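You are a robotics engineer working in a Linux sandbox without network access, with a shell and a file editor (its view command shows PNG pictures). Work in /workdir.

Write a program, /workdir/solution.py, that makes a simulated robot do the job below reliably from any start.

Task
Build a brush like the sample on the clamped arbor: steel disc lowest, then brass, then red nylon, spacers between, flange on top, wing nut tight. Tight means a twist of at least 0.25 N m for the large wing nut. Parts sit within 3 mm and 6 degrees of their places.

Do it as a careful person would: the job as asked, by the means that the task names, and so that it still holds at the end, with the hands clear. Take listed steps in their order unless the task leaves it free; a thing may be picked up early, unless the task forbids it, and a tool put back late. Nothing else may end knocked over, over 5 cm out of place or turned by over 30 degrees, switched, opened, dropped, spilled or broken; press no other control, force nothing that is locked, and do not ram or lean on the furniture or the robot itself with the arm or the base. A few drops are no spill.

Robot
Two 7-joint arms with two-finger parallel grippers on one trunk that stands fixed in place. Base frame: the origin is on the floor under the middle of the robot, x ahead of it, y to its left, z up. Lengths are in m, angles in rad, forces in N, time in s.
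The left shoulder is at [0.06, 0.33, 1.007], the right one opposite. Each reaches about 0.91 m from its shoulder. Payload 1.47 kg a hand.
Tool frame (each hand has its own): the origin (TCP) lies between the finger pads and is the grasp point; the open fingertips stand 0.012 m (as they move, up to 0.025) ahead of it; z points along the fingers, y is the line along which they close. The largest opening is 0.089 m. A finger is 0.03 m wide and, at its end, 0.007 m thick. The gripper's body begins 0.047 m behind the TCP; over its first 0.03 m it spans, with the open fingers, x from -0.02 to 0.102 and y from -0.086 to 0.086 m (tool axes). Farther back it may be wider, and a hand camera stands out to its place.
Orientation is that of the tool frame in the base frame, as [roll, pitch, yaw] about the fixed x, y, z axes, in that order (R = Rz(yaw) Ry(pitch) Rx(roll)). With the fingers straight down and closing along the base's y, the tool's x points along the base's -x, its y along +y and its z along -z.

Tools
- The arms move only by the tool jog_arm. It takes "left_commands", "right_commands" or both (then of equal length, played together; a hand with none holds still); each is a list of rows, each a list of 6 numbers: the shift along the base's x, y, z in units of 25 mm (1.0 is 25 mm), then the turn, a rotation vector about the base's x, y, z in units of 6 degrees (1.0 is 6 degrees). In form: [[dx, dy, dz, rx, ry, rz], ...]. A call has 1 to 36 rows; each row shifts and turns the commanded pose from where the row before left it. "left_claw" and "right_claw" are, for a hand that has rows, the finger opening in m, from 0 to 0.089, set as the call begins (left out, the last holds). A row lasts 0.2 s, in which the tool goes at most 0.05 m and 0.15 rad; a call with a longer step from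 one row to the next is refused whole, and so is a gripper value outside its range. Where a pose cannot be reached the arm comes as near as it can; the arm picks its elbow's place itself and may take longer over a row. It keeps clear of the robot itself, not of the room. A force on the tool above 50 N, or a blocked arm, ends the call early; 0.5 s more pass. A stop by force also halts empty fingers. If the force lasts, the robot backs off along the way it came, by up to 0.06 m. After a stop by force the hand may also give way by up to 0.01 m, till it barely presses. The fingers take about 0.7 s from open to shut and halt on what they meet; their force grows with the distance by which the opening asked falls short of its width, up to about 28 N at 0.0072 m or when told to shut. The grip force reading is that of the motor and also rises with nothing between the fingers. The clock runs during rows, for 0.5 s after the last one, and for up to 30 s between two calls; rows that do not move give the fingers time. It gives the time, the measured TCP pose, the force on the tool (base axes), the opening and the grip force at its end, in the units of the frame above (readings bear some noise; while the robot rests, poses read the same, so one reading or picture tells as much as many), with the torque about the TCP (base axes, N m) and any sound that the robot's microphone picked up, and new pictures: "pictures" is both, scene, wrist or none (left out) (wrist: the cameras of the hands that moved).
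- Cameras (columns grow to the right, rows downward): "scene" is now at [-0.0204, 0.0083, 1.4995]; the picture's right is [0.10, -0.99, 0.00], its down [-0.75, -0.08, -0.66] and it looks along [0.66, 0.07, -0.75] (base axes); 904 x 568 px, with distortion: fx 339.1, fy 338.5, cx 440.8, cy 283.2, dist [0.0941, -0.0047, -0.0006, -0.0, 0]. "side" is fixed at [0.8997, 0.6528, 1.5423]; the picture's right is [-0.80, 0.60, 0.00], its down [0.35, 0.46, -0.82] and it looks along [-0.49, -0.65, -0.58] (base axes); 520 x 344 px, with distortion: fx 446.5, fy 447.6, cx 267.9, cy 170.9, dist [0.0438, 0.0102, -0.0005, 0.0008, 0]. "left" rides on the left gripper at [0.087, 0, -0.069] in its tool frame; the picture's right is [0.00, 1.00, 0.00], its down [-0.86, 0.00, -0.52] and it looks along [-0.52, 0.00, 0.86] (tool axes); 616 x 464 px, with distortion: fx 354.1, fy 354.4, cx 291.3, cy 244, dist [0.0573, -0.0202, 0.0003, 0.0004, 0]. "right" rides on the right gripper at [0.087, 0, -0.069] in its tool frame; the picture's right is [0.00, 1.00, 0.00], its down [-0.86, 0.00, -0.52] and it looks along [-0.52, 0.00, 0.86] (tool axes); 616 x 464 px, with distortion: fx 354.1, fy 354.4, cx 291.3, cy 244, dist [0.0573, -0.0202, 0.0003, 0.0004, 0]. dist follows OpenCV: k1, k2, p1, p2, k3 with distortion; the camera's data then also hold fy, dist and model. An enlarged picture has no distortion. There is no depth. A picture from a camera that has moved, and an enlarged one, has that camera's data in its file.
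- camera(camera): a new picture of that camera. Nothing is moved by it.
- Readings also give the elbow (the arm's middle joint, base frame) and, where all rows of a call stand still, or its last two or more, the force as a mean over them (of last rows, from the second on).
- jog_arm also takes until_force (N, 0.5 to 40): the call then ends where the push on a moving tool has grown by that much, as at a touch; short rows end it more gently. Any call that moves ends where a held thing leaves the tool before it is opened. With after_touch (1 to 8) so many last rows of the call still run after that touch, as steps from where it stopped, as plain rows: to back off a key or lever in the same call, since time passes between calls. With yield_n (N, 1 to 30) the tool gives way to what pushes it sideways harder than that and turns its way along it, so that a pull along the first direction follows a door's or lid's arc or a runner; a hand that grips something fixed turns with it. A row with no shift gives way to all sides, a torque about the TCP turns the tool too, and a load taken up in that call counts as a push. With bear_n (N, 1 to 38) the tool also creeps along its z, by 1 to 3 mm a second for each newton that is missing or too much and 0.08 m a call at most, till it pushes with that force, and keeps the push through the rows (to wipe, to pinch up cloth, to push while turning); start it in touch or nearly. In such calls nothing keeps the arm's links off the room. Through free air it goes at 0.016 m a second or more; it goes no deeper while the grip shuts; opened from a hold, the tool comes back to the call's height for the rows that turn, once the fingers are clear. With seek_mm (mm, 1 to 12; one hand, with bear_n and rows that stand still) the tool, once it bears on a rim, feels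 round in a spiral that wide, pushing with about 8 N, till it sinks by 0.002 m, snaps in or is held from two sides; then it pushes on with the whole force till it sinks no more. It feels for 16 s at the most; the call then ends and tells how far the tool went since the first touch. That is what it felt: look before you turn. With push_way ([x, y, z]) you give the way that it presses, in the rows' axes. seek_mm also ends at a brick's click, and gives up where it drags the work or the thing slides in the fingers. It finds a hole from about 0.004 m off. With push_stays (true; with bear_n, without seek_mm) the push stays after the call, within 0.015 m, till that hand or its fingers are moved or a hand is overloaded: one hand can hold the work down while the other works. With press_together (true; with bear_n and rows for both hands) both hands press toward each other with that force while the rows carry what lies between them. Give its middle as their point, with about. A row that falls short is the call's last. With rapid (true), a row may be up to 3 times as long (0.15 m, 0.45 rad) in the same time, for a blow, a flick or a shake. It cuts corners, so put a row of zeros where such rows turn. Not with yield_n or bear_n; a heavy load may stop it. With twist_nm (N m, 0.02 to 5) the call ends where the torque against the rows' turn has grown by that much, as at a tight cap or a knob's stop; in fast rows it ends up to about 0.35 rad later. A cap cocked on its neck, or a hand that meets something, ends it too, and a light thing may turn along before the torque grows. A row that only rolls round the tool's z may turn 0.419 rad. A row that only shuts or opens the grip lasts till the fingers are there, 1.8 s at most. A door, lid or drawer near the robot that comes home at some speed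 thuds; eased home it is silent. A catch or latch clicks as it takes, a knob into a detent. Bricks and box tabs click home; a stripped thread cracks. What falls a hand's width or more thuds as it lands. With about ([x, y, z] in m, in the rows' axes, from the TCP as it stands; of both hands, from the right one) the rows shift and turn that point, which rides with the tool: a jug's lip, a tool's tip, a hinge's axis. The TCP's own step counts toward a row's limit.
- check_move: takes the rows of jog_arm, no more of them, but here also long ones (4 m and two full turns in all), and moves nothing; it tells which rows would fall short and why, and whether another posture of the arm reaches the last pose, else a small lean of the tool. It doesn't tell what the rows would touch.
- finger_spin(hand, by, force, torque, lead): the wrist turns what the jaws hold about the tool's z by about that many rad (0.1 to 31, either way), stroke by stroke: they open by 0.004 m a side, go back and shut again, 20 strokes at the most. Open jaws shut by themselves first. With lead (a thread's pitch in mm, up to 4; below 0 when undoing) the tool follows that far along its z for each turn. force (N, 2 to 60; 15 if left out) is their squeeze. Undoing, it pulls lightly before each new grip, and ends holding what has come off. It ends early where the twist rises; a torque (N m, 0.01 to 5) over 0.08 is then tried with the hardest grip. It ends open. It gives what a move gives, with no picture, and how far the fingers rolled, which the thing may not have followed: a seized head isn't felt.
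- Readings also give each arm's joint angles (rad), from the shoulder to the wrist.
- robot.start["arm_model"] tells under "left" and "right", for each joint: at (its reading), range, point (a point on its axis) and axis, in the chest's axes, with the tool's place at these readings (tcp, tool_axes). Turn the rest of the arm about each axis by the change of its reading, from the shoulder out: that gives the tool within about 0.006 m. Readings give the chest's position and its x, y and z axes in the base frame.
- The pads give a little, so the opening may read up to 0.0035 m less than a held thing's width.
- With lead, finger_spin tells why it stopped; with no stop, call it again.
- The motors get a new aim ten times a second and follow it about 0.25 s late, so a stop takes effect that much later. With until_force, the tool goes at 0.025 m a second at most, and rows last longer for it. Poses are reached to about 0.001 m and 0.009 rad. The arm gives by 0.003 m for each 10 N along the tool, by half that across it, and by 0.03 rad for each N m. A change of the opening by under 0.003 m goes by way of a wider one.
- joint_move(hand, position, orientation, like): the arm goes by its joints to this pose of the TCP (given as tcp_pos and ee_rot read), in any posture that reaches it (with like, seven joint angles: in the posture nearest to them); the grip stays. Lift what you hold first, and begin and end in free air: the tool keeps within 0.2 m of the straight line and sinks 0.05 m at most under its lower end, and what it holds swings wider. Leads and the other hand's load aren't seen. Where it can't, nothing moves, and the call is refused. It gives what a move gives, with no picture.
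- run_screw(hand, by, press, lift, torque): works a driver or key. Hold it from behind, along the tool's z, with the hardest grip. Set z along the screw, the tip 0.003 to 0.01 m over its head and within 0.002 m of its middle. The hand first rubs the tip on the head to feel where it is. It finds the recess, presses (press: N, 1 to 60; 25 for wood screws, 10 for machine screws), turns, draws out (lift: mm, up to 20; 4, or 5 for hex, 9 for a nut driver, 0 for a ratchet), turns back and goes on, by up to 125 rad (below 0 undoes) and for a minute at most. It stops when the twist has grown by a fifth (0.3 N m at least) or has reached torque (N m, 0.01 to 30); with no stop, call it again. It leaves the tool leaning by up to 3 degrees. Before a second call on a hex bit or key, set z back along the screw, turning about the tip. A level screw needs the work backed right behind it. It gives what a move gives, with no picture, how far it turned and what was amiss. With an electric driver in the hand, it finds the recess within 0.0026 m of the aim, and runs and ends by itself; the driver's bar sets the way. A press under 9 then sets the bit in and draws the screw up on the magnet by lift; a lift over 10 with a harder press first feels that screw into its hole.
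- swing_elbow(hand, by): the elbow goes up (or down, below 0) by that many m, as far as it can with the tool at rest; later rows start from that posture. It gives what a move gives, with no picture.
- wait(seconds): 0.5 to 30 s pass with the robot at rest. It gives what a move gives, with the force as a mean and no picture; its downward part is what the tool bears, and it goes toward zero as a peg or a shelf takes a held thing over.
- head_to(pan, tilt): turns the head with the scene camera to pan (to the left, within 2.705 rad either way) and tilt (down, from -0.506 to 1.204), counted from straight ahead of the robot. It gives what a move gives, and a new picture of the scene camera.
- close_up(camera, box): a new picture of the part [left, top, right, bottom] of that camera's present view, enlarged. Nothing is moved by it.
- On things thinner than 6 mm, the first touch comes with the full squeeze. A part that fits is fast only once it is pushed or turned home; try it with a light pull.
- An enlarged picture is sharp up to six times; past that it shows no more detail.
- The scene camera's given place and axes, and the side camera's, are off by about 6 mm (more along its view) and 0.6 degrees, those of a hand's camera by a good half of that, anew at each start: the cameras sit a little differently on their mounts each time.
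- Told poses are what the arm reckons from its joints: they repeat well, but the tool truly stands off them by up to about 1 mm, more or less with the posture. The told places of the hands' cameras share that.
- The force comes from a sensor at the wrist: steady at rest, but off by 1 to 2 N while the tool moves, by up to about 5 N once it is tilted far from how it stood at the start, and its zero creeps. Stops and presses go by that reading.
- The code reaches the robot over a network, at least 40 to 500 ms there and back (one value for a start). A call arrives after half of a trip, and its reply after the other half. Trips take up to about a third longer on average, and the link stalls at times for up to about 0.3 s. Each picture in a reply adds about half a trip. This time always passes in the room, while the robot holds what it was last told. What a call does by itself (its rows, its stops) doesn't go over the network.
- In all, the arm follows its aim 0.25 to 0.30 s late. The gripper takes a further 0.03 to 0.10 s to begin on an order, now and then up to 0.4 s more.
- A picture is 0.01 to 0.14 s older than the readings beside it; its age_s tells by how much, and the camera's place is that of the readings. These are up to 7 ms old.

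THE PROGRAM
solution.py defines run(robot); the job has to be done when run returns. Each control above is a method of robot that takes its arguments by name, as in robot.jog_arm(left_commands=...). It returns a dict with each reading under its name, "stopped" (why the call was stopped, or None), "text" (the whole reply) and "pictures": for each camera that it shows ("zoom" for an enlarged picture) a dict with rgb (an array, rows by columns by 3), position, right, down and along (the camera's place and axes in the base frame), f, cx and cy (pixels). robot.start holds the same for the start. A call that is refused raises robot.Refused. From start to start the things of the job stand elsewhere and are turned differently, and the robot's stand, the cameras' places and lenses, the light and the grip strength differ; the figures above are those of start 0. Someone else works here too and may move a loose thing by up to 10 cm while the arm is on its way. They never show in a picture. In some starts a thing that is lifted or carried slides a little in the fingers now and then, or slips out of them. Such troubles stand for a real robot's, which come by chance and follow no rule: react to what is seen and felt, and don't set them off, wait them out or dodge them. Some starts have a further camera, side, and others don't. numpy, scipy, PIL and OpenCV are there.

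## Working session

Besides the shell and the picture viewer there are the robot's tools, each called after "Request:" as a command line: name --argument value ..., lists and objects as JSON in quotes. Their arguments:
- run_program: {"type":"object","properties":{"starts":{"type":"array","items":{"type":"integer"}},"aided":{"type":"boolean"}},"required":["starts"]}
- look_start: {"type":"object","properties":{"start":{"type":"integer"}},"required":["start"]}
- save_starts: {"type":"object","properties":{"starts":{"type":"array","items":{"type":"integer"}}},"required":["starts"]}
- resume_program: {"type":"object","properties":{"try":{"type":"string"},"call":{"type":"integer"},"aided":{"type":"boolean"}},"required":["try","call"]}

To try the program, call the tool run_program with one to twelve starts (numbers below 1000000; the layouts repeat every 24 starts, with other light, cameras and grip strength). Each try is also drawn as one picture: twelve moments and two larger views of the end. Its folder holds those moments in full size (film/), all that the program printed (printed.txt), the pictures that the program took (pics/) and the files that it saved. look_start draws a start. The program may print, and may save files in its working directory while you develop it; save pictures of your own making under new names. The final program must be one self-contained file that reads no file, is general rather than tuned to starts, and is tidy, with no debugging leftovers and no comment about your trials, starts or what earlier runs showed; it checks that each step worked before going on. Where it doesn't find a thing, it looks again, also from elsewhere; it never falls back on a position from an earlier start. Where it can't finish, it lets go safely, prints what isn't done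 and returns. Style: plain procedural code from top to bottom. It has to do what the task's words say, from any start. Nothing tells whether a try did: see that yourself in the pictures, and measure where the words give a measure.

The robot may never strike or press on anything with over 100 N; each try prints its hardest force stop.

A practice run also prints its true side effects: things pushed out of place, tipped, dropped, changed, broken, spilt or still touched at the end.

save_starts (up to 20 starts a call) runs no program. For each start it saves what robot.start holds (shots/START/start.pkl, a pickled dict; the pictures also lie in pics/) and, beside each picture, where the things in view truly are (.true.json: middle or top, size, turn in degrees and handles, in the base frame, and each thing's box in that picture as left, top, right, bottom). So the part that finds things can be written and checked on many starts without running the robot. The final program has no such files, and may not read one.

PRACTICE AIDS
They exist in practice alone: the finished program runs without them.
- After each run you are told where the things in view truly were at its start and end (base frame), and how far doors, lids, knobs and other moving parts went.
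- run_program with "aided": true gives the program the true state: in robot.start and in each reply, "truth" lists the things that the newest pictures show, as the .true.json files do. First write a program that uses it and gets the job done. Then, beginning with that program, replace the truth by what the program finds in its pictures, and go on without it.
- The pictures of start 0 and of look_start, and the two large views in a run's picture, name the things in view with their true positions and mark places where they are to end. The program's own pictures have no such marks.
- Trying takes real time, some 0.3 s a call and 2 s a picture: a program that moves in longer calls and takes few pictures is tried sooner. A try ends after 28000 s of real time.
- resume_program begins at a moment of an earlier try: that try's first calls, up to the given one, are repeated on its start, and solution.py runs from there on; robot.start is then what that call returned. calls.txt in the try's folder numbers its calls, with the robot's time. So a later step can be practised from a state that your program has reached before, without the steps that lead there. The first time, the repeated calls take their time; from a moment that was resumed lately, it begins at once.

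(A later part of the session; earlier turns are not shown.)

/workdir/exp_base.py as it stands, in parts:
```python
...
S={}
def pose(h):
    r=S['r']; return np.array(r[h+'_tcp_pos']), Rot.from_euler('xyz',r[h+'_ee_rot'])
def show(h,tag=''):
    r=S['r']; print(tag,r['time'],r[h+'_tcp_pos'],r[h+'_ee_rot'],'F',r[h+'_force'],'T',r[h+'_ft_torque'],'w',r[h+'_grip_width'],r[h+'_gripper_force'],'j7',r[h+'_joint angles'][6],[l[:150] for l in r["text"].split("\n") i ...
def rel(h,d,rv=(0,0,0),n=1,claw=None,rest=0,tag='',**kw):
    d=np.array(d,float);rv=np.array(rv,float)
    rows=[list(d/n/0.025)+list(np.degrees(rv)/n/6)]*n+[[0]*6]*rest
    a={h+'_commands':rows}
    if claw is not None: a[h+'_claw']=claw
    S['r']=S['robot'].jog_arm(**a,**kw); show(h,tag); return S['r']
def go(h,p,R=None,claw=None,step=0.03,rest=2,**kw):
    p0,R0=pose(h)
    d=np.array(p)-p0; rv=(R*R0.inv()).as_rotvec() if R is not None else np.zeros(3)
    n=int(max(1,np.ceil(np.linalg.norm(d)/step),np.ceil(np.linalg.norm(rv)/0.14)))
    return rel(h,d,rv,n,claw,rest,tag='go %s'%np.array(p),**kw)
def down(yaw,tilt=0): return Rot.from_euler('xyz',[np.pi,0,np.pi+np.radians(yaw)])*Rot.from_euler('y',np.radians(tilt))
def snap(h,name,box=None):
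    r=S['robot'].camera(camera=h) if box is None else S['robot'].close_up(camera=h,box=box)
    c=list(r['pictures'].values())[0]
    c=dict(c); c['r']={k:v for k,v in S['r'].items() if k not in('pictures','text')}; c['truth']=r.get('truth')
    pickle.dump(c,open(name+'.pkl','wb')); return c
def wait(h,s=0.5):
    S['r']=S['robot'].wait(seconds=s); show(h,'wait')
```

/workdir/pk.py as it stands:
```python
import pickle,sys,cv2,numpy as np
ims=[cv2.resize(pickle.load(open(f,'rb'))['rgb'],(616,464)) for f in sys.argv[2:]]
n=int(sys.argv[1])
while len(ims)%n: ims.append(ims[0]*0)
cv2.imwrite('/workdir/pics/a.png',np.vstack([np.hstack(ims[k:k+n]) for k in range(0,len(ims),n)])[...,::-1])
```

```bash
cd /workdir; cut -c1-150 runs/009_start0/printed.txt | awk 'NR<53 && (NR<17 || NR>36)'; sed -n '40,50p' runs/009_start0/calls.txt
```

```text
 186.2 [0.5947, -0.06, 0.9916] [-3.142, 0.005, -2.271] F [-1.5, -0.4, 2.8] T [0.0, 0.03, 0.04] w 0.0188 27.6 j7 2.398 []
 187.4 [0.5948, -0.0604, 0.9889] [3.141, 0.002, -2.265] F [0.1, -0.2, -0.2] T [0.03, 0.01, 0.01] w 0.062 0.1 j7 2.393 []
 190.1 [0.5955, -0.0606, 0.9922] [3.138, -0.002, 0.876] F [-0.1, 0.2, -0.2] T [-0.02, -0.02, 0.01] w 0.062 0.1 j7 -0.559 []
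 191.3 [0.595, -0.0601, 0.9923] [3.14, -0.002, 0.876] F [-1.8, 1.0, 0.1] T [0.02, 0.07, 0.01] w 0.0188 27.9 j7 -0.559 []
 195.6 [0.5949, -0.0602, 0.9915] [3.14, 0.002, -2.271] F [0.1, -0.7, -0.2] T [0.05, 0.04, 0.01] w 0.0188 28.3 j7 2.412 []
[([0.595, -0.06, 0.974], -131.0, 0, [0.963, 0.985])]
 196.8 [0.5951, -0.0603, 0.992] [3.14, 0.002, -2.271] F [0.2, -0.2, -0.5] T [0.04, 0.03, 0.0] w 0.062 0.1 j7 2.412 []
 199.5 [0.5948, -0.0605, 0.9918] [-3.141, 0.0, 0.873] F [-0.1, -0.1, -0.2] T [0.02, -0.01, 0.0] w 0.062 0.1 j7 -0.552 []
 200.7 [0.5951, -0.0599, 0.9911] [-3.142, 0.0, 0.876] F [-0.1, -0.1, -0.1] T [0.06, 0.03, 0.01] w 0.0188 27.0 j7 -0.555 []
 205.7 [0.5949, -0.06, 0.9904] [3.14, -0.004, -2.266] F [-0.4, -0.3, -1.6] T [0.05, 0.06, -0.01] w 0.0188 27.5 j7 2.396 []
[([0.595, -0.06, 0.973], 49.0, 0, [0.962, 0.984])]
 207.8 [0.5949, -0.0603, 0.9907] [-3.142, 0.002, -2.264] F [-0.2, 0.2, 0.0] T [-0.03, -0.02, 0.01] w 0.062 0.0 j7 2.395 []
 210.4 [0.595, -0.0601, 0.9906] [3.138, -0.002, 0.878] F [0.2, 0.0, -0.1] T [-0.01, 0.03, 0.0] w 0.062 0.1 j7 -0.557 []
 211.7 [0.5948, -0.0599, 0.9904] [3.14, -0.002, 0.876] F [-0.2, 0.2, -0.2] T [0.03, 0.05, 0.0] w 0.0188 27.7 j7 -0.557 []
 217.1 [0.5951, -0.0598, 0.9892] [3.138, 0.002, -2.266] F [-0.1, -0.1, -0.6] T [0.0, -0.02, -0.04] w 0.0188 28.2 j7 2.396 []
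[([0.595, -0.06, 0.972], -131.0, 0, [0.961, 0.984])]
 259.5 [0.5958, -0.0586, 0.9874] [-3.14, 0.012, -2.271] F [-0.1, 0.1, -0.2] T [-0.01, -0.02, 0.0] w 0.062 0.0 j7 2.435 []
 262.2 [0.5925, -0.0628, 0.9876] [3.135, -0.002, 0.876] F [0.0, 0.2, 0.1] T [-0.04, 0.0, 0.0] w 0.062 0.0 j7 -0.522 []
 263.4 [0.5924, -0.0626, 0.9875] [3.135, -0.002, 0.876] F [-0.2, 0.3, 0.0] T [-0.02, 0.02, 0.0] w 0.0188 28.1 j7 -0.522 []
 269.3 [0.5954, -0.0592, 0.987] [-3.14, 0.012, -2.265] F [10.9, 7.4, -0.1] T [0.16, -0.21, 0.04] w 0.0185 27.5 j7 2.433 []
[([0.595, -0.06, 0.969], 64.0, 0, [0.958, 0.98])]
 270.9 [0.5948, -0.0597, 0.9872] [-3.14, 0.012, -2.267] F [0.1, 0.0, 0.3] T [0.0, 0.01, 0.0] w 0.0617 0.0 j7 2.435 []
 273.6 [0.5922, -0.063, 0.9862] [3.136, -0.002, 0.872] F [0.0, 0.2, -0.1] T [-0.03, 0.0, 0.0] w 0.0617 0.1 j7 -0.517 []
 274.8 [0.5922, -0.0632, 0.9852] [3.136, -0.002, 0.872] F [0.0, -0.1, 0.3] T [0.05, 0.05, 0.0] w 0.0185 27.6 j7 -0.515 []
 280.3 [0.5965, -0.0581, 0.9852] [-3.138, 0.019, -2.269] F [15.8, 9.9, 0.1] T [0.24, -0.32, 0.05] w 0.0185 27.6 j7 2.44 []
[([0.595, -0.06, 0.968], -114.0, 0, [0.957, 0.979])]
 282.4 [0.5966, -0.0585, 0.9852] [-3.138, 0.023, -2.276] F [0.2, 0.2, 0.1] T [-0.04, 0.04, 0.0] w 0.062 0.0 j7 2.445 []
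 285.0 [0.5905, -0.0649, 0.985] [3.136, 0.002, 0.877] F [0.2, 0.0, 0.2] T [0.0, 0.03, 0.0] w 0.062 0.0 j7 -0.518 []
 286.3 [0.5906, -0.0648, 0.9844] [3.137, 0.002, 0.876] F [1.1, -0.4, 0.4] T [-0.01, 0.02, 0.01] w 0.0185 27.3 j7 -0.517 []
 290.1 [0.5902, -0.056, 0.9841] [-3.131, 0.007, -0.733] F [-0.9, -0.3, 0.1] T [0.13, 0.03, -0.04] w 0.0185 28.0 j7 1.004 ['stopped in row 9 (right han
[([0.595, -0.06, 0.968], 154.0, 0, [0.956, 0.979])]
wait 291.2 [0.5902, -0.056, 0.9841] [-3.131, 0.007, -0.729] F [-0.6, -0.1, 0.0] T [0.09, 0.01, -0.03] w 0.0185 28.3 j7 1.002 []
40 69.0 s jog_arm
41 70.2 s jog_arm
42 70.4 s close_up
43 76.2 s jog_arm
44 77.3 s wait
45 78.7 s jog_arm
46 80.2 s jog_arm
47 80.3 s camera
48 85.5 s jog_arm
49 89.5 s jog_arm
50 89.7 s camera
```

```bash
cd /workdir; cat exp_base.py > solution.py; cat >> solution.py <<'E'
def truth(n): return [(t['centre'][2],t['yaw'],t['tilt'],t['foot_top_z']) for t in S['r']['truth'] if n in t['name']]
def run(robot):
    S['robot']=robot; h='right'; S['r']=robot.wait(seconds=.5); show(h)
    for by in (3,12,20,6):
        S['r']=robot.finger_spin(hand=h,by=by,force=25,torque=.45,lead=1.5); show(h); print(truth('wing'))
        print([l for l in S['r']['text'].split("\n") if not l.startswith(("left","right_","right j","chest","head","time"))])
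    snap(h,'e',[180,200,420,400])
E
```

```text
(no output)
```

Request:
resume_program --try "007_start0" --call 114 --aided true

```text
start 0: the program ran to its end; ended at 343 s after 6 calls; force stops 0; side effects: none; picture: runs/010_start0/film.png
truly, at the start (base frame, m): steel brush disc middle [0.479, -0.029, 0.855], turned -123.0 degrees; arbor spacer middle [0.475, -0.191, 0.854], turned -98.0 degrees; brass brush disc middle [0.593, 0.186, 0.855], turned -115.0 degrees; arbor spacer middle [0.469, 0.062, 0.854], turned -167.0 degrees; nylon brush disc middle [0.626, 0.055, 0.855], turned -12.0 degrees; clamping flange middle [0.578, -0.128, 0.854], turned -118.0 degrees; large wing nut middle [0.447, -0.138, 0.861], turned -74.0 degrees; mounted brush sample middle [0.558, -0.319, 0.915], turned -76.0 degrees
truly, at the end (base frame, m): steel brush disc middle [0.595, -0.06, 0.905], turned -123.0 degrees; brass brush disc middle [0.595, -0.06, 0.924], turned -115.0 degrees; nylon brush disc middle [0.595, -0.061, 0.943], turned -36.0 degrees; clamping flange middle [0.595, -0.06, 0.952], turned -118.0 degrees; large wing nut middle [0.595, -0.06, 0.975], turned 32.0 degrees; safety goggles middle [0.73, -0.17, 0.887], turned -90.0 degrees; wire wheel switch middle [0.817, -0.088, 0.885], turned to -0.0 degrees (shut 0.0, open 35.0); steel bar middle [0.69, 0.13, 0.856], turned -90.0 degrees; steel bar middle [0.74, 0.13, 0.856], turned -87.0 degrees; mounted brush sample middle [0.558, -0.319, 0.915], turned -76.0 degrees; wire wheel middle [0.9, 0.001, 0.98], turned to 0.0 degrees (shut 0.0, open 360.0); washer middle [0.872, 0.197, 0.865], turned 128.0 degrees; nut middle [0.9, 0.183, 0.868], turned 139.0 degrees; nut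 middle [0.865, 0.228, 0.868], turned -121.0 degrees; bolt middle [0.898, 0.222, 0.873], turned 90.0 degrees; steel parts dish middle [0.9, 0.22, 0.871], turned -90.0 degrees
truly, parts that move: wire wheel switch turns from 0 (shut) to 35 (open) degrees: -0 at the start, -0 to -0 on the way, -0 at the end; wire wheel turns from 0 (shut) to 360 (open) degrees: 0 at the start, 0 to 0 on the way, 0 at the end
 186.2 [0.5947, -0.06, 0.9916] [-3.142, 0.005, -2.271] F [-1.5, -0.4, 2.8] T [0.0, 0.03, 0.04] w 0.0188 27.6 j7 2.398 []
 208.6 [0.5945, -0.0597, 0.9912] [3.14, 0.014, -2.127] F [0.2, 0.0, -0.2] T [0.0, 0.02, 0.01] w 0.0287 0.2 j7 2.349 ['fingers rolled: 3.002', 'strokes: 3']
[(0.975, 33.0, 0, [0.963, 0.986])]
['fingers rolled: 3.002', 'strokes: 3']
 256.4 [0.5945, -0.0605, 0.9893] [-3.121, 0.007, -1.564] F [0.1, 0.1, -0.3] T [-0.01, 0.02, 0.01] w 0.0287 0.1 j7 1.953 ['fingers rolled: 12.008', 'strokes: 5']
[(0.975, 66.0, 0, [0.964, 0.986])]
['fingers rolled: 12.008', 'strokes: 5']
 315.8 [0.5944, -0.0602, 0.9862] [-3.136, 0.014, -2.44] F [0.0, 0.1, -0.2] T [-0.02, 0.0, 0.01] w 0.0287 0.1 j7 2.838 ['fingers rolled: 16.581', 'strokes: 6']
[(0.975, 17.0, 0, [0.963, 0.986])]
['fingers rolled: 16.581', 'strokes: 6']
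 343.1 [0.5948, -0.0602, 0.9853] [-3.135, 0.007, -2.161] F [0.1, 0.1, -0.3] T [-0.03, 0.02, 0.01] w 0.0284 0.1 j7 2.576 ['fingers rolled: 6.004', 'strokes: 3']
[(0.975, 32.0, 0, [0.963, 0.986])]
['fingers rolled: 6.004', 'strokes: 3']
```

```bash
cd /workdir; cat exp_base.py > solution.py; cat >> solution.py <<'E'
def truth(n): return [(t['centre'][2],t['yaw'],t['tilt'],t['foot_top_z']) for t in S['r']['truth'] if n in t['name']]
def fine(h,p,R):
    for k in range(4):
        p0,R0=pose(h)
        if np.linalg.norm(p0-p)<.0005 and (R*R0.inv()).magnitude()<.01: break
        go(h,p,R)
def run(robot):
    S['robot']=robot; h='right'; S['r']=robot.wait(seconds=.5); show(h)
    z=.9915
    for k in range(16):
        rel(h,(0,0,0),n=1,claw=.062); 
        rel(h,(0,0,0),(0,0,np.pi),n=9,rest=1)
        fine(h,np.array([.595,-.0601,z]),down(-130))
        rel(h,(0,0,0),n=1,claw=.0)
        r=rel(h,(0,0,-.00075),(0,0,-np.pi),n=16,twist_nm=.12); print(truth('wing')); z-=.00075
        if r['stopped']: break
    wait(h)
    for k in range(22):
        r=rel(h,(0,0,0),(0,0,-np.radians(3)),n=2,rest=4); print(truth('wing'))
        if abs(r['right_ft_torque'][2])>1.3: break
    snap(h,'e',[180,200,420,400])
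E
```

```text
(no output)
```

Request:
resume_program --try "007_start0" --call 114 --aided true

```text
start 0: the program ran to its end; ended at 366 s after 94 calls; force stops 0; side effects: wb nut is still touched; picture: runs/011_start0/film.png
truly, at the start (base frame, m): steel brush disc middle [0.479, -0.029, 0.855], turned -123.0 degrees; arbor spacer middle [0.475, -0.191, 0.854], turned -98.0 degrees; brass brush disc middle [0.593, 0.186, 0.855], turned -115.0 degrees; arbor spacer middle [0.469, 0.062, 0.854], turned -167.0 degrees; nylon brush disc middle [0.626, 0.055, 0.855], turned -12.0 degrees; clamping flange middle [0.578, -0.128, 0.854], turned -118.0 degrees; large wing nut middle [0.447, -0.138, 0.861], turned -74.0 degrees; mounted brush sample middle [0.558, -0.319, 0.915], turned -76.0 degrees
truly, at the end (base frame, m): steel brush disc middle [0.595, -0.06, 0.905], turned -123.0 degrees; brass brush disc middle [0.595, -0.06, 0.924], turned -115.0 degrees; nylon brush disc middle [0.595, -0.061, 0.943], turned -37.0 degrees; clamping flange middle [0.595, -0.06, 0.952], turned -119.0 degrees; large wing nut middle [0.595, -0.06, 0.967], turned -56.0 degrees; safety goggles middle [0.73, -0.17, 0.887], turned -90.0 degrees; wire wheel switch middle [0.817, -0.088, 0.885], turned to -0.0 degrees (shut 0.0, open 35.0); steel bar middle [0.69, 0.13, 0.856], turned -90.0 degrees; steel bar middle [0.74, 0.13, 0.856], turned -87.0 degrees; mounted brush sample middle [0.558, -0.319, 0.915], turned -76.0 degrees; wire wheel middle [0.9, 0.001, 0.98], turned to 0.0 degrees (shut 0.0, open 360.0); washer middle [0.872, 0.197, 0.865], turned 128.0 degrees; nut middle [0.9, 0.183, 0.868], turned 139.0 degrees; nut middle [0.865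, 0.228, 0.868], turned -121.0 degrees; bolt middle [0.898, 0.222, 0.873], turned 90.0 degrees; steel parts dish middle [0.9, 0.22, 0.871], turned -90.0 degrees
truly, parts that move: wire wheel switch turns from 0 (shut) to 35 (open) degrees: -0 at the start, -0 to -0 on the way, -0 at the end; wire wheel turns from 0 (shut) to 360 (open) degrees: 0 at the start, 0 to 0 on the way, 0 at the end
2, 0.003, -0.651] F [-0.6, -0.6, 0.2] T [0.07, -0.04, 0.11] w 0.0185 27.8 j7 0.902 []
[(0.967, -21.0, 0, [0.956, 0.978])]
 340.0 [0.5949, -0.06, 0.9839] [3.142, 0.004, -0.705] F [1.3, 0.2, -0.1] T [0.0, -0.01, 0.12] w 0.0185 28.4 j7 0.953 []
[(0.967, -23.0, 0, [0.956, 0.978])]
 341.9 [0.5949, -0.0599, 0.9838] [-3.142, 0.004, -0.756] F [-0.7, -0.3, 0.1] T [-0.01, 0.0, 0.15] w 0.0185 28.1 j7 1.002 []
[(0.967, -25.0, 0, [0.956, 0.978])]
 343.7 [0.5948, -0.0598, 0.9838] [-3.142, 0.003, -0.811] F [0.9, 0.5, -0.3] T [-0.07, 0.11, 0.14] w 0.0185 28.1 j7 1.056 []
[(0.967, -28.0, 0, [0.956, 0.978])]
 345.6 [0.5948, -0.0598, 0.9838] [-3.141, 0.003, -0.858] F [0.8, 0.0, 0.0] T [-0.06, 0.07, 0.17] w 0.0188 27.6 j7 1.1 []
[(0.967, -30.0, 0, [0.956, 0.978])]
 347.4 [0.5949, -0.0599, 0.9838] [-3.142, 0.003, -0.911] F [0.7, 0.1, -0.3] T [0.0, 0.12, 0.12] w 0.0188 28.3 j7 1.15 []
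[(0.967, -32.0, 0, [0.956, 0.978])]
 349.2 [0.5947, -0.0596, 0.9838] [3.141, 0.004, -0.967] F [-0.3, 0.2, 0.0] T [0.04, 0.04, 0.12] w 0.0188 27.6 j7 1.19 []
[(0.967, -32.0, 0, [0.956, 0.978])]
 351.1 [0.5948, -0.0598, 0.9838] [-3.141, 0.005, -1.016] F [0.1, -0.1, 0.2] T [0.06, -0.04, 0.15] w 0.0188 27.7 j7 1.236 []
[(0.967, -33.0, 0, [0.956, 0.978])]
 352.9 [0.5948, -0.0598, 0.9838] [-3.142, 0.005, -1.069] F [1.2, 0.1, -0.2] T [-0.08, 0.0, 0.19] w 0.0188 27.6 j7 1.286 []
[(0.967, -36.0, 0, [0.956, 0.978])]
 354.8 [0.5948, -0.0598, 0.9838] [3.141, 0.005, -1.122] F [0.6, 0.1, -0.1] T [-0.07, 0.1, 0.2] w 0.0188 27.9 j7 1.337 []
[(0.967, -39.0, 0, [0.956, 0.978])]
 356.6 [0.5948, -0.0598, 0.9838] [-3.14, 0.005, -1.175] F [1.4, -0.2, 0.0] T [0.02, 0.19, 0.22] w 0.0188 28.0 j7 1.386 []
[(0.967, -42.0, 0, [0.956, 0.978])]
 358.5 [0.5949, -0.0598, 0.9838] [-3.14, 0.005, -1.225] F [-1.4, -0.4, 0.9] T [-0.01, -0.05, 0.25] w 0.0188 28.1 j7 1.435 []
[(0.967, -45.0, 0, [0.956, 0.978])]
 360.3 [0.5948, -0.0598, 0.9838] [-3.14, 0.005, -1.274] F [1.6, -0.2, 0.0] T [0.05, 0.21, 0.24] w 0.0188 27.8 j7 1.482 []
[(0.967, -47.0, 0, [0.956, 0.978])]
 362.2 [0.5948, -0.0598, 0.9837] [-3.14, 0.006, -1.326] F [0.4, -0.4, -0.1] T [0.08, 0.28, 0.24] w 0.0188 27.4 j7 1.531 []
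[(0.967, -50.0, 0, [0.956, 0.978])]
 364.0 [0.5949, -0.0598, 0.9837] [3.141, 0.006, -1.379] F [-0.9, 0.6, 0.0] T [-0.1, -0.28, 0.34] w 0.0191 27.7 j7 1.581 []
[(0.967, -53.0, 0, [0.956, 0.978])]
 365.9 [0.5949, -0.0598, 0.9837] [-3.139, 0.005, -1.429] F [1.5, 0.0, -0.2] T [-0.1, -0.13, 0.32] w 0.0191 27.8 j7 1.628 []
[(0.967, -56.0, 0, [0.956, 0.978])]
```

```bash
cd /workdir; cut -c1-170 runs/011_start0/printed.txt | tail -62 | head -32;  cut -c1-170 runs/011_start0/printed.txt | head -22; python3 pk.py 2 runs/011_start0/e.pkl runs/010_start0/e.pkl
```

```text
go [ 0.595  -0.0601  0.9855] 298.3 [0.595, -0.0605, 0.9854] [-3.138, 0.003, 0.869] F [0.0, -0.4, -0.1] T [0.05, 0.0, 0.0] w 0.062 0.1 j7 -0.553 []
 299.5 [0.5948, -0.0603, 0.9854] [-3.138, 0.003, 0.869] F [-0.7, 0.3, -0.1] T [0.02, 0.04, 0.01] w 0.0188 28.1 j7 -0.553 []
 304.2 [0.5952, -0.0599, 0.9846] [-3.14, 0.011, -2.269] F [0.2, 3.2, 0.1] T [0.0, -0.01, 0.04] w 0.0188 27.7 j7 2.395 []
[(0.968, -130.0, 0, [0.957, 0.979])]
 305.4 [0.5947, -0.0602, 0.9851] [-3.138, 0.0, -2.274] F [0.1, 0.1, -0.2] T [-0.02, 0.01, 0.0] w 0.0624 0.0 j7 2.403 []
 308.1 [0.5949, -0.0602, 0.9852] [3.14, 0.003, 0.872] F [0.2, 0.1, -0.4] T [-0.03, 0.02, 0.01] w 0.0624 0.1 j7 -0.548 []
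 309.3 [0.5946, -0.0601, 0.9854] [-3.141, 0.003, 0.872] F [-0.9, 0.3, 0.0] T [0.03, 0.03, 0.01] w 0.0188 27.5 j7 -0.548 []
 313.1 [0.5951, -0.0599, 0.9847] [-3.142, 0.007, -2.27] F [0.3, 2.7, -0.4] T [0.02, 0.0, 0.04] w 0.0188 27.3 j7 2.402 []
[(0.967, 50.0, 0, [0.956, 0.978])]
 314.4 [0.5953, -0.0604, 0.9852] [-3.138, 0.005, -2.276] F [0.1, 0.0, -0.1] T [0.0, 0.02, 0.01] w 0.0624 0.0 j7 2.407 []
 317.0 [0.5948, -0.06, 0.9855] [3.14, 0.002, 0.867] F [0.1, 0.0, -0.2] T [0.0, 0.02, 0.01] w 0.0624 0.1 j7 -0.541 []
go [ 0.595  -0.0601  0.984 ] 318.3 [0.5948, -0.0611, 0.9833] [3.14, 0.002, 0.875] F [0.0, 0.0, -0.5] T [-0.01, 0.0, 0.01] w 0.0624 0.0 j7 -0.55 []
go [ 0.595  -0.0601  0.984 ] 319.5 [0.5957, -0.06, 0.9843] [-3.138, -0.004, 0.874] F [0.0, 0.1, 0.0] T [-0.02, 0.0, 0.0] w 0.0624 0.1 j7 -0.553 []
go [ 0.595  -0.0601  0.984 ] 320.8 [0.5948, -0.06, 0.9842] [3.14, 0.002, 0.875] F [0.2, -0.1, -0.2] T [0.01, 0.03, 0.01] w 0.0624 0.0 j7 -0.548 []
 322.0 [0.5949, -0.06, 0.9841] [3.14, 0.002, 0.875] F [0.6, -0.1, -0.1] T [-0.01, 0.04, 0.0] w 0.0188 28.4 j7 -0.548 []
 324.1 [0.595, -0.06, 0.9839] [3.14, 0.002, -0.295] F [0.0, 0.1, 0.1] T [0.0, 0.0, -0.06] w 0.0185 27.8 j7 0.564 ['stopped in row 8 (right hand): the torque grew by the a
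[(0.967, -5.0, 0, [0.956, 0.978])]
wait 325.2 [0.595, -0.06, 0.9839] [3.14, 0.002, -0.29] F [0.2, 0.1, 0.0] T [0.0, 0.04, -0.06] w 0.0185 27.8 j7 0.559 []
 327.1 [0.595, -0.0599, 0.9839] [3.14, 0.002, -0.34] F [0.0, 0.0, -0.1] T [-0.06, 0.02, 0.07] w 0.0185 28.4 j7 0.607 []
[(0.967, -7.0, 0, [0.956, 0.978])]
 328.9 [0.595, -0.0599, 0.9839] [3.14, 0.002, -0.393] F [0.0, -0.3, 0.1] T [0.07, 0.01, 0.07] w 0.0185 27.7 j7 0.656 []
[(0.967, -9.0, 0, [0.956, 0.978])]
 330.8 [0.595, -0.06, 0.9839] [3.14, 0.002, -0.443] F [0.2, -0.1, -0.1] T [0.01, 0.02, 0.07] w 0.0185 28.1 j7 0.705 []
[(0.967, -12.0, 0, [0.956, 0.978])]
 332.6 [0.595, -0.06, 0.9839] [-3.141, 0.002, -0.494] F [0.0, 0.0, 0.1] T [-0.02, 0.02, 0.08] w 0.0185 27.8 j7 0.754 []
[(0.967, -14.0, 0, [0.956, 0.978])]
 334.5 [0.595, -0.06, 0.9839] [3.141, 0.004, -0.548] F [0.0, -0.1, -0.2] T [0.0, 0.0, 0.1] w 0.0185 27.7 j7 0.805 []
[(0.967, -16.0, 0, [0.956, 0.978])]
 336.3 [0.5949, -0.06, 0.9839] [3.142, 0.004, -0.599] F [-0.8, -0.3, 0.6] T [0.02, 0.07, 0.09] w 0.0185 28.3 j7 0.852 []
[(0.967, -19.0, 0, [0.956, 0.978])]
 338.2 [0.5949, -0.06, 0.9839] [3.142, 0.003, -0.651] F [-0.6, -0.6, 0.2] T [0.07, -0.04, 0.11] w 0.0185 27.8 j7 0.902 []
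[(0.967, -21.0, 0, [0.956, 0.978])]
 186.2 [0.5947, -0.06, 0.9916] [-3.142, 0.005, -2.271] F [-1.5, -0.4, 2.8] T [0.0, 0.03, 0.04] w 0.0188 27.6 j7 2.398 []
 187.4 [0.5948, -0.0604, 0.9889] [3.141, 0.002, -2.265] F [0.1, -0.2, -0.2] T [0.03, 0.01, 0.01] w 0.062 0.1 j7 2.393 []
 190.1 [0.5951, -0.0606, 0.9891] [3.136, 0.002, 0.873] F [-0.1, 0.1, -0.2] T [-0.01, -0.02, 0.01] w 0.062 0.1 j7 -0.555 []
go [ 0.595  -0.0601  0.9915] 191.3 [0.5948, -0.0598, 0.9917] [3.141, -0.005, 0.871] F [0.1, -0.1, -0.1] T [0.01, 0.01, 0.01] w 0.062 0.1 j7 -0.557 []
 192.6 [0.5949, -0.0599, 0.9917] [3.141, -0.005, 0.871] F [0.5, -0.2, -0.3] T [-0.01, 0.01, 0.01] w 0.0188 28.2 j7 -0.557 []
 198.0 [0.5951, -0.06, 0.9909] [-3.142, -0.003, -2.265] F [0.1, -0.3, -2.0] T [0.02, 0.01, -0.02] w 0.0188 27.9 j7 2.403 []
[(0.974, -130.0, 0, [0.963, 0.985])]
 200.0 [0.5945, -0.0604, 0.9916] [-3.138, -0.002, -2.266] F [0.1, 0.0, -0.4] T [0.01, 0.02, 0.01] w 0.062 0.1 j7 2.405 []
 202.7 [0.5944, -0.0602, 0.992] [3.141, -0.003, 0.873] F [0.1, 0.1, -0.4] T [-0.02, 0.01, 0.0] w 0.062 0.1 j7 -0.55 []
go [ 0.595  -0.0601  0.9908] 203.9 [0.5958, -0.0601, 0.9905] [-3.14, -0.003, 0.871] F [-0.1, -0.2, -0.1] T [0.03, -0.03, 0.01] w 0.062 0.1 j7 -0.548 []
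go [ 0.595  -0.0601  0.9908] 205.2 [0.5947, -0.0603, 0.9906] [-3.14, -0.003, 0.871] F [0.2, 0.0, -0.2] T [0.01, 0.02, 0.0] w 0.062 0.2 j7 -0.548 []
 206.4 [0.5949, -0.0603, 0.9908] [-3.138, 0.002, 0.875] F [-0.1, -2.2, -0.1] T [0.0, 0.07, 0.02] w 0.0188 27.8 j7 -0.55 []
 211.0 [0.595, -0.0599, 0.9901] [-3.138, 0.007, -2.271] F [0.2, -0.2, -0.4] T [0.01, -0.01, -0.02] w 0.0188 27.6 j7 2.403 []
[(0.973, 50.0, 0, [0.962, 0.984])]
 213.1 [0.5949, -0.06, 0.9908] [3.14, 0.003, -2.271] F [0.1, 0.0, -0.1] T [0.0, 0.0, 0.01] w 0.062 0.1 j7 2.403 []
 215.7 [0.5946, -0.0596, 0.9907] [-3.14, 0.005, 0.876] F [0.4, 0.1, -0.1] T [-0.02, 0.06, 0.0] w 0.062 0.0 j7 -0.552 []
go [ 0.595  -0.0601  0.99  ] 216.9 [0.5944, -0.0604, 0.9902] [-3.14, -0.007, 0.875] F [0.2, 0.0, -0.3] T [0.01, 0.02, 0.01] w 0.062 0.1 j7 -0.552 []
go [ 0.595  -0.0601  0.99  ] 218.2 [0.5956, -0.06, 0.9893] [-3.14, 0.005, 0.866] F [0.2, 0.1, -0.1] T [-0.02, 0.02, 0.0] w 0.062 0.0 j7 -0.543 []
go [ 0.595  -0.0601  0.99  ] 219.4 [0.5956, -0.06, 0.99] [3.136, 0.0, 0.875] F [0.4, 0.2, -0.3] T [-0.03, 0.06, 0.01] w 0.062 0.1 j7 -0.548 []
go [ 0.595  -0.0601  0.99  ] 220.7 [0.5946, -0.0599, 0.9903] [-3.135, 0.0, 0.874] F [0.3, 0.0, 0.1] T [0.0, 0.04, 0.01] w 0.062 0.1 j7 -0.553 []
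 221.9 [0.5948, -0.0602, 0.9904] [-3.135, 0.0, 0.874] F [0.8, -0.3, -0.1] T [-0.02, -0.01, 0.01] w 0.0188 27.6 j7 -0.553 []
 225.8 [0.5951, -0.0598, 0.9896] [-3.138, 0.004, -2.271] F [3.3, 0.7, 0.0] T [0.04, -0.06, 0.05] w 0.0188 28.2 j7 2.403 []
```

View /workdir/pics/a.png

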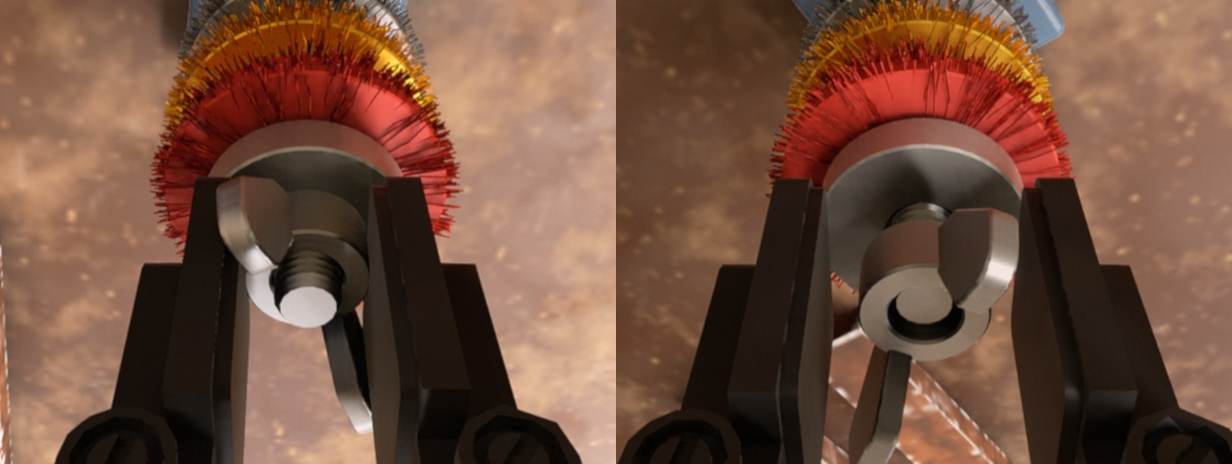

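```bash
cd /workdir; tail -2 runs/011_start0/calls.txt; cat exp_base.py > solution.py; cat >> solution.py <<'E'
def truth(n): return [(t['centre'][2],t['yaw'],t['tilt']) for t in S['r']['truth'] if n in t['name']]
def run(robot):
    S['robot']=robot; h='right'; S['r']=robot.wait(seconds=.5); show(h)
    for k in range(16):
        r=rel(h,(0,0,0),(0,0,-np.radians(4)),n=2,rest=4); print(truth('wing'))
        if abs(r['right_ft_torque'][2])>.75: break
    wait(h,2);wait(h,2)
    rel(h,(0,0,0),(0,0,np.radians(8)),n=2,rest=4); print(truth('wing'))
    rel(h,(0,0,0),n=1,claw=.062); print(truth('wing'))
    rel(h,(0,0,.05),n=4); wait(h,5); print(truth('wing'))
E
grep -n "" runs/006_start0/calls.txt | sed -n '20,30p'; grep -n "1.005" runs/006_start0/printed.txt | cut -c1-60
```

```text
207 365.9 s jog_arm
208 366.0 s close_up
20:20 33.5 s jog_arm
21:21 35.2 s jog_arm
22:22 35.3 s close_up
23:23 37.4 s jog_arm
24:24 39.6 s jog_arm
25:25 40.9 s jog_arm
26:26 41.0 s close_up
27:27 46.5 s jog_arm
28:28 47.6 s wait
29:29 49.1 s jog_arm
30:30 50.9 s jog_arm
8:go [ 0.595 -0.06   1.005] 16.5 [0.5952, -0.0602, 1.0048] [
21:go [ 0.595 -0.06   1.005] 40.9 [0.5953, -0.061, 1.0055] [
35:go [ 0.595 -0.06   1.005] 70.2 [0.5952, -0.0598, 1.0053] 
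49:go [ 0.595 -0.06   1.005] 100.6 [0.5945, -0.0602, 1.0048]
62:go [ 0.595 -0.06   1.005] 124.7 [0.5955, -0.0591, 1.0045]
75:go [ 0.595 -0.06   1.005] 145.7 [0.595, -0.0601, 1.0048] 
```

Request:
resume_program --try "011_start0" --call 207 --aided true

```text
start 0: the program ran to its end; ended at 401 s after 17 calls; force stops 0; side effects: none; picture: runs/012_start0/film.png
truly, at the start (base frame, m): steel brush disc middle [0.479, -0.029, 0.855], turned -123.0 degrees; arbor spacer middle [0.475, -0.191, 0.854], turned -98.0 degrees; brass brush disc middle [0.593, 0.186, 0.855], turned -115.0 degrees; arbor spacer middle [0.469, 0.062, 0.854], turned -167.0 degrees; nylon brush disc middle [0.626, 0.055, 0.855], turned -12.0 degrees; clamping flange middle [0.578, -0.128, 0.854], turned -118.0 degrees; large wing nut middle [0.447, -0.138, 0.861], turned -74.0 degrees; mounted brush sample middle [0.558, -0.319, 0.915], turned -76.0 degrees
truly, at the end (base frame, m): steel brush disc middle [0.595, -0.06, 0.905], turned -124.0 degrees; brass brush disc middle [0.595, -0.06, 0.924], turned -116.0 degrees; nylon brush disc middle [0.595, -0.061, 0.943], turned -38.0 degrees; clamping flange middle [0.595, -0.06, 0.952], turned -120.0 degrees; large wing nut middle [0.595, -0.06, 0.967], turned -95.0 degrees; safety goggles middle [0.73, -0.17, 0.887], turned -90.0 degrees; wire wheel switch middle [0.817, -0.088, 0.885], turned to -0.0 degrees (shut 0.0, open 35.0); steel bar middle [0.69, 0.13, 0.856], turned -90.0 degrees; mounted brush sample middle [0.558, -0.319, 0.915], turned -76.0 degrees; steel bar middle [0.74, 0.13, 0.856], turned -87.0 degrees; wire wheel middle [0.9, 0.001, 0.98], turned to 0.0 degrees (shut 0.0, open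 360.0); washer middle [0.872, 0.197, 0.865], turned 128.0 degrees; nut middle [0.9, 0.183, 0.868], turned 139.0 degrees; nut middle [0.865, 0.228, 0.868], turned -121.0 degrees; bolt middle [0.898, 0.222, 0.873], turned 90.0 degrees; steel parts dish middle [0.9, 0.22, 0.871], turned -90.0 degrees
truly, parts that move: wire wheel switch turns from 0 (shut) to 35 (open) degrees: -0 at the start, -0 to -0 on the way, -0 at the end; wire wheel turns from 0 (shut) to 360 (open) degrees: 0 at the start, 0 to 0 on the way, 0 at the end
 367.0 [0.5948, -0.0599, 0.9838] [-3.14, 0.005, -1.431] F [1.9, -0.4, -0.3] T [0.01, 0.17, 0.25] w 0.0191 28.2 j7 1.63 []
 369.0 [0.5948, -0.0599, 0.9838] [3.14, 0.006, -1.501] F [-0.9, -0.9, 0.7] T [0.17, 0.25, 0.35] w 0.0191 27.9 j7 1.698 []
[(0.967, -60.0, 0)]
 370.8 [0.5948, -0.06, 0.9838] [-3.141, 0.005, -1.569] F [-1.6, -0.1, 0.1] T [0.0, -0.12, 0.44] w 0.0191 27.8 j7 1.761 []
[(0.967, -63.0, 0)]
 372.7 [0.5948, -0.06, 0.9837] [-3.14, 0.004, -1.634] F [1.5, -0.8, 0.1] T [-0.06, 0.1, 0.37] w 0.0191 27.5 j7 1.824 []
[(0.967, -67.0, 0)]
 374.5 [0.5949, -0.06, 0.9837] [3.141, 0.004, -1.703] F [-1.0, -1.0, 0.0] T [0.26, 0.09, 0.46] w 0.0191 28.2 j7 1.888 []
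[(0.967, -71.0, 0)]
 376.4 [0.5948, -0.06, 0.9837] [-3.14, 0.002, -1.772] F [-0.6, -1.0, 0.3] T [0.16, 0.16, 0.43] w 0.0195 28.3 j7 1.955 []
[(0.967, -74.0, 0)]
 378.2 [0.5948, -0.06, 0.9837] [-3.14, 0.002, -1.839] F [-0.2, -0.8, 0.4] T [-0.14, 0.04, 0.48] w 0.0195 27.7 j7 2.018 []
[(0.967, -78.0, 0)]
 380.1 [0.5948, -0.0599, 0.9837] [-3.14, 0.002, -1.913] F [0.1, -0.7, -0.2] T [0.29, 0.02, 0.54] w 0.0195 27.5 j7 2.079 []
[(0.967, -82.0, 0)]
 381.9 [0.5948, -0.0599, 0.9836] [-3.138, 0.0, -1.979] F [1.0, 0.7, -0.1] T [-0.03, -0.07, 0.73] w 0.0195 27.7 j7 2.142 []
[(0.967, -86.0, 0)]
 383.8 [0.5948, -0.0599, 0.9836] [-3.138, 0.002, -2.047] F [-0.4, -1.3, 0.3] T [0.32, 0.05, 0.57] w 0.0195 27.5 j7 2.204 []
[(0.967, -90.0, 0)]
 385.6 [0.5948, -0.0599, 0.9836] [-3.138, 0.001, -2.117] F [0.7, -1.4, 0.3] T [0.38, -0.02, 0.78] w 0.0195 27.6 j7 2.271 []
[(0.967, -94.0, 0)]
wait 388.2 [0.5948, -0.06, 0.9836] [-3.138, 0.002, -2.122] F [1.3, 0.4, 0.0] T [-0.38, -0.01, 0.7] w 0.0195 27.8 j7 2.276 []
wait 390.8 [0.5948, -0.06, 0.9836] [-3.138, 0.002, -2.126] F [0.4, 0.0, -0.1] T [-0.31, 0.09, 0.49] w 0.0191 27.6 j7 2.279 []
 392.7 [0.5948, -0.0603, 0.9836] [-3.141, 0.005, -2.002] F [0.3, 0.4, -0.1] T [-0.11, -0.12, 0.07] w 0.0188 27.9 j7 2.162 []
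[(0.967, -95.0, 0)]
 393.9 [0.5948, -0.0603, 0.9836] [-3.14, 0.005, -2.0] F [0.1, 0.0, -0.1] T [-0.01, 0.02, 0.01] w 0.062 0.0 j7 2.161 []
[(0.967, -95.0, 0)]
 395.4 [0.595, -0.0598, 1.0339] [3.138, 0.002, -2.0] F [0.1, -0.3, -0.6] T [0.06, 0.0, 0.01] w 0.062 0.0 j7 2.189 []
wait 401.0 [0.5948, -0.0596, 1.0336] [3.138, 0.002, -2.0] F [0.1, -0.1, -0.1] T [0.01, 0.01, 0.01] w 0.062 0.1 j7 2.189 []
[(0.967, -95.0, 0)]
```

```bash
cd /workdir; cat exp_base.py > solution.py; cat >> solution.py <<'E'
def truth(n): return [(t['centre'],t['yaw'],t['tilt']) for t in S['r']['truth'] if n in t['name'] and t['centre'][2]>.87]
def fine(h,p,R):
    for k in range(4):
        p0,R0=pose(h)
        if np.linalg.norm(p0-p)<.0005 and (R*R0.inv()).magnitude()<.01: break
        go(h,p,R)
def run(robot):
    S['robot']=robot; h='right'; S['r']=robot.wait(seconds=.5); show(h)
    for mode,o in [('u',(.0012,0)),('u',(.002,0)),('u',(0,.002)),('b',(.0015,0)),('b',(0,.0025)),('s',(0,.003)),('s',(.003,0)),('s',(-.003,.003))]:
        print('#',mode,o)
        fine(h,np.array([.595+o[0],-.0601+o[1],1.002]),down(0))
        print('#',truth('spacer'))
        rel(h,(0,0,-.018),n=12,until_force=3,tag='#'); print('#',truth('spacer'))
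        if S['r']['stopped']:
            if mode=='u': rel(h,(0,0,-.008),n=8,until_force=10,tag='#')
            if mode=='b': rel(h,(0,0,0),n=8,bear_n=4,yield_n=1,tag='#')
            if mode=='s': rel(h,(0,0,0),n=4,bear_n=4,seek_mm=5,tag='#'); print('#',[l for l in S['r']['text'].split("\n") if not l.startswith(("left","right_","right j","chest","head","time"))])
            print('#',truth('spacer'))
        rel(h,(0,0,1.004-pose(h)[0][2]),n=12,yield_n=1,tag='#')
        if S['r']['right_grip_width']<.02: break
E
```

```text
(no output)
```

Request:
resume_program --try "006_start0" --call 26 --aided true

```text
start 0: the program ran to its end; ended at 148 s after 45 calls; force stops 0; side effects: wb spacer1 is still touched; picture: runs/013_start0/film.png
truly, at the start (base frame, m): steel brush disc middle [0.479, -0.029, 0.855], turned -123.0 degrees; arbor spacer middle [0.475, -0.191, 0.854], turned -98.0 degrees; brass brush disc middle [0.593, 0.186, 0.855], turned -115.0 degrees; arbor spacer middle [0.469, 0.062, 0.854], turned -167.0 degrees; nylon brush disc middle [0.626, 0.055, 0.855], turned -12.0 degrees; clamping flange middle [0.578, -0.128, 0.854], turned -118.0 degrees; large wing nut middle [0.447, -0.138, 0.861], turned -74.0 degrees; mounted brush sample middle [0.558, -0.319, 0.915], turned -76.0 degrees
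truly, at the end (base frame, m): steel brush disc middle [0.595, -0.06, 0.905], turned -123.0 degrees; arbor spacer middle [0.595, -0.06, 0.982], turned -103.0 degrees; brass brush disc middle [0.593, 0.186, 0.855], turned -115.0 degrees; arbor spacer middle [0.469, 0.062, 0.854], turned -167.0 degrees; nylon brush disc middle [0.626, 0.055, 0.855], turned -12.0 degrees; clamping flange middle [0.578, -0.128, 0.854], turned -118.0 degrees; large wing nut middle [0.447, -0.138, 0.861], turned -74.0 degrees; safety goggles middle [0.73, -0.17, 0.887], turned -90.0 degrees; wire wheel switch middle [0.817, -0.088, 0.885], turned to -0.0 degrees (shut 0.0, open 35.0); steel bar middle [0.69, 0.13, 0.856], turned -90.0 degrees; steel bar middle [0.74, 0.13, 0.856], turned -87.0 degrees; mounted brush sample middle [0.558, -0.319, 0.915], turned -76.0 degrees; wire wheel middle [0.9, 0.001, 0.98], turned to 0.0 degrees (shut 0.0, open 360.0); washer middle [0.872, 0.197, 0.865], turned 128.0 degrees; nut middle [0.9, 0.183, 0.868], turned 139.0 degrees; nut middle [0.865, 0.228, 0.868], turned -121.0 degrees
truly, parts that move: wire wheel switch turns from 0 (shut) to 35 (open) degrees: -0 at the start, -0 to -0 on the way, -0 at the end; wire wheel turns from 0 (shut) to 360 (open) degrees: 0 at the start, 0 to 0 on the way, 0 at the end
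, 1.0017] [3.138, -0.003, -3.14] F [0.1, 0.0, 0.0] T [-0.01, 0.01, 0.0] w 0.0211 27.9 j7 -2.796 []
# [([0.598, -0.06, 0.979], -103.0, 0)]
# 116.9 [0.5984, -0.0599, 0.9978] [3.138, -0.003, -3.14] F [0.2, -0.1, 0.2] T [0.01, 0.06, 0.01] w 0.0211 28.1 j7 -2.796 ["stopped in row 6 (right hand): the force on the tool changed by as much as was asked; the commanded pose now lies on the row's line, as far along as t"]
# [([0.598, -0.06, 0.975], -103.0, 0)]
# 126.5 [0.5957, -0.06, 0.9367] [3.138, 0.002, -3.14] F [0.3, 0.1, 0.1] T [0.0, 0.03, 0.01] w 0.0211 27.7 j7 -2.8 ['the right tool went since the first touch: [-0.0025, -0.0003, -0.0609]', 'stopped in row 4 (right hand): it sank and bears again, or is held from two sides; the commanded pose is now the measured one']
# ['the right tool went since the first touch: [-0.0025, -0.0003, -0.0609]', 'stopped in row 4 (right hand): it sank and bears again, or is held from two sides; the commanded pose is now the measured one']
# [([0.595, -0.06, 0.915], -103.0, 0)]
# 129.5 [0.5957, -0.0598, 1.0039] [3.136, 0.004, -3.14] F [0.1, -0.2, -0.6] T [0.03, 0.0, 0.0] w 0.0211 27.7 j7 -2.779 []
# s (-0.003, 0.003)
go [ 0.592  -0.0571  1.002 ] 130.8 [0.5918, -0.058, 1.0022] [3.136, 0.004, -3.14] F [0.1, -0.4, -0.1] T [0.05, 0.0, 0.01] w 0.0211 27.8 j7 -2.772 []
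go [ 0.592  -0.0571  1.002 ] 132.0 [0.592, -0.057, 1.0021] [-3.138, 0.005, -3.14] F [0.2, 0.0, -0.4] T [0.0, 0.01, 0.0] w 0.0211 28.1 j7 -2.766 []
# [([0.591, -0.057, 0.98], -103.0, 0)]
# 133.8 [0.5917, -0.057, 0.9977] [-3.138, 0.005, -3.14] F [-0.2, -0.2, 0.1] T [0.01, -0.03, 0.01] w 0.0211 27.6 j7 -2.766 ["stopped in row 6 (right hand): the force on the tool changed by as much as was asked; the commanded pose now lies on the row's line, as far along as t"]
# [([0.591, -0.057, 0.975], -103.0, 0)]
# 144.8 [0.595, -0.0594, 0.9367] [-3.138, 0.005, 3.14] F [-0.2, -0.2, 0.3] T [0.02, -0.01, 0.01] w 0.0211 28.1 j7 -2.773 ['the right tool went since the first touch: [0.0032, -0.0027, -0.0609]', 'stopped in row 4 (right hand): it sank and bears again, or is held from two sides; the commanded pose is now the measured one']
# ['the right tool went since the first touch: [0.0032, -0.0027, -0.0609]', 'stopped in row 4 (right hand): it sank and bears again, or is held from two sides; the commanded pose is now the measured one']
# [([0.595, -0.06, 0.915], -103.0, 0)]
# 147.9 [0.5957, -0.0598, 1.0039] [-3.138, 0.005, 3.14] F [0.0, 0.0, -0.5] T [-0.01, 0.0, 0.0] w 0.0211 28.3 j7 -2.758 []
```

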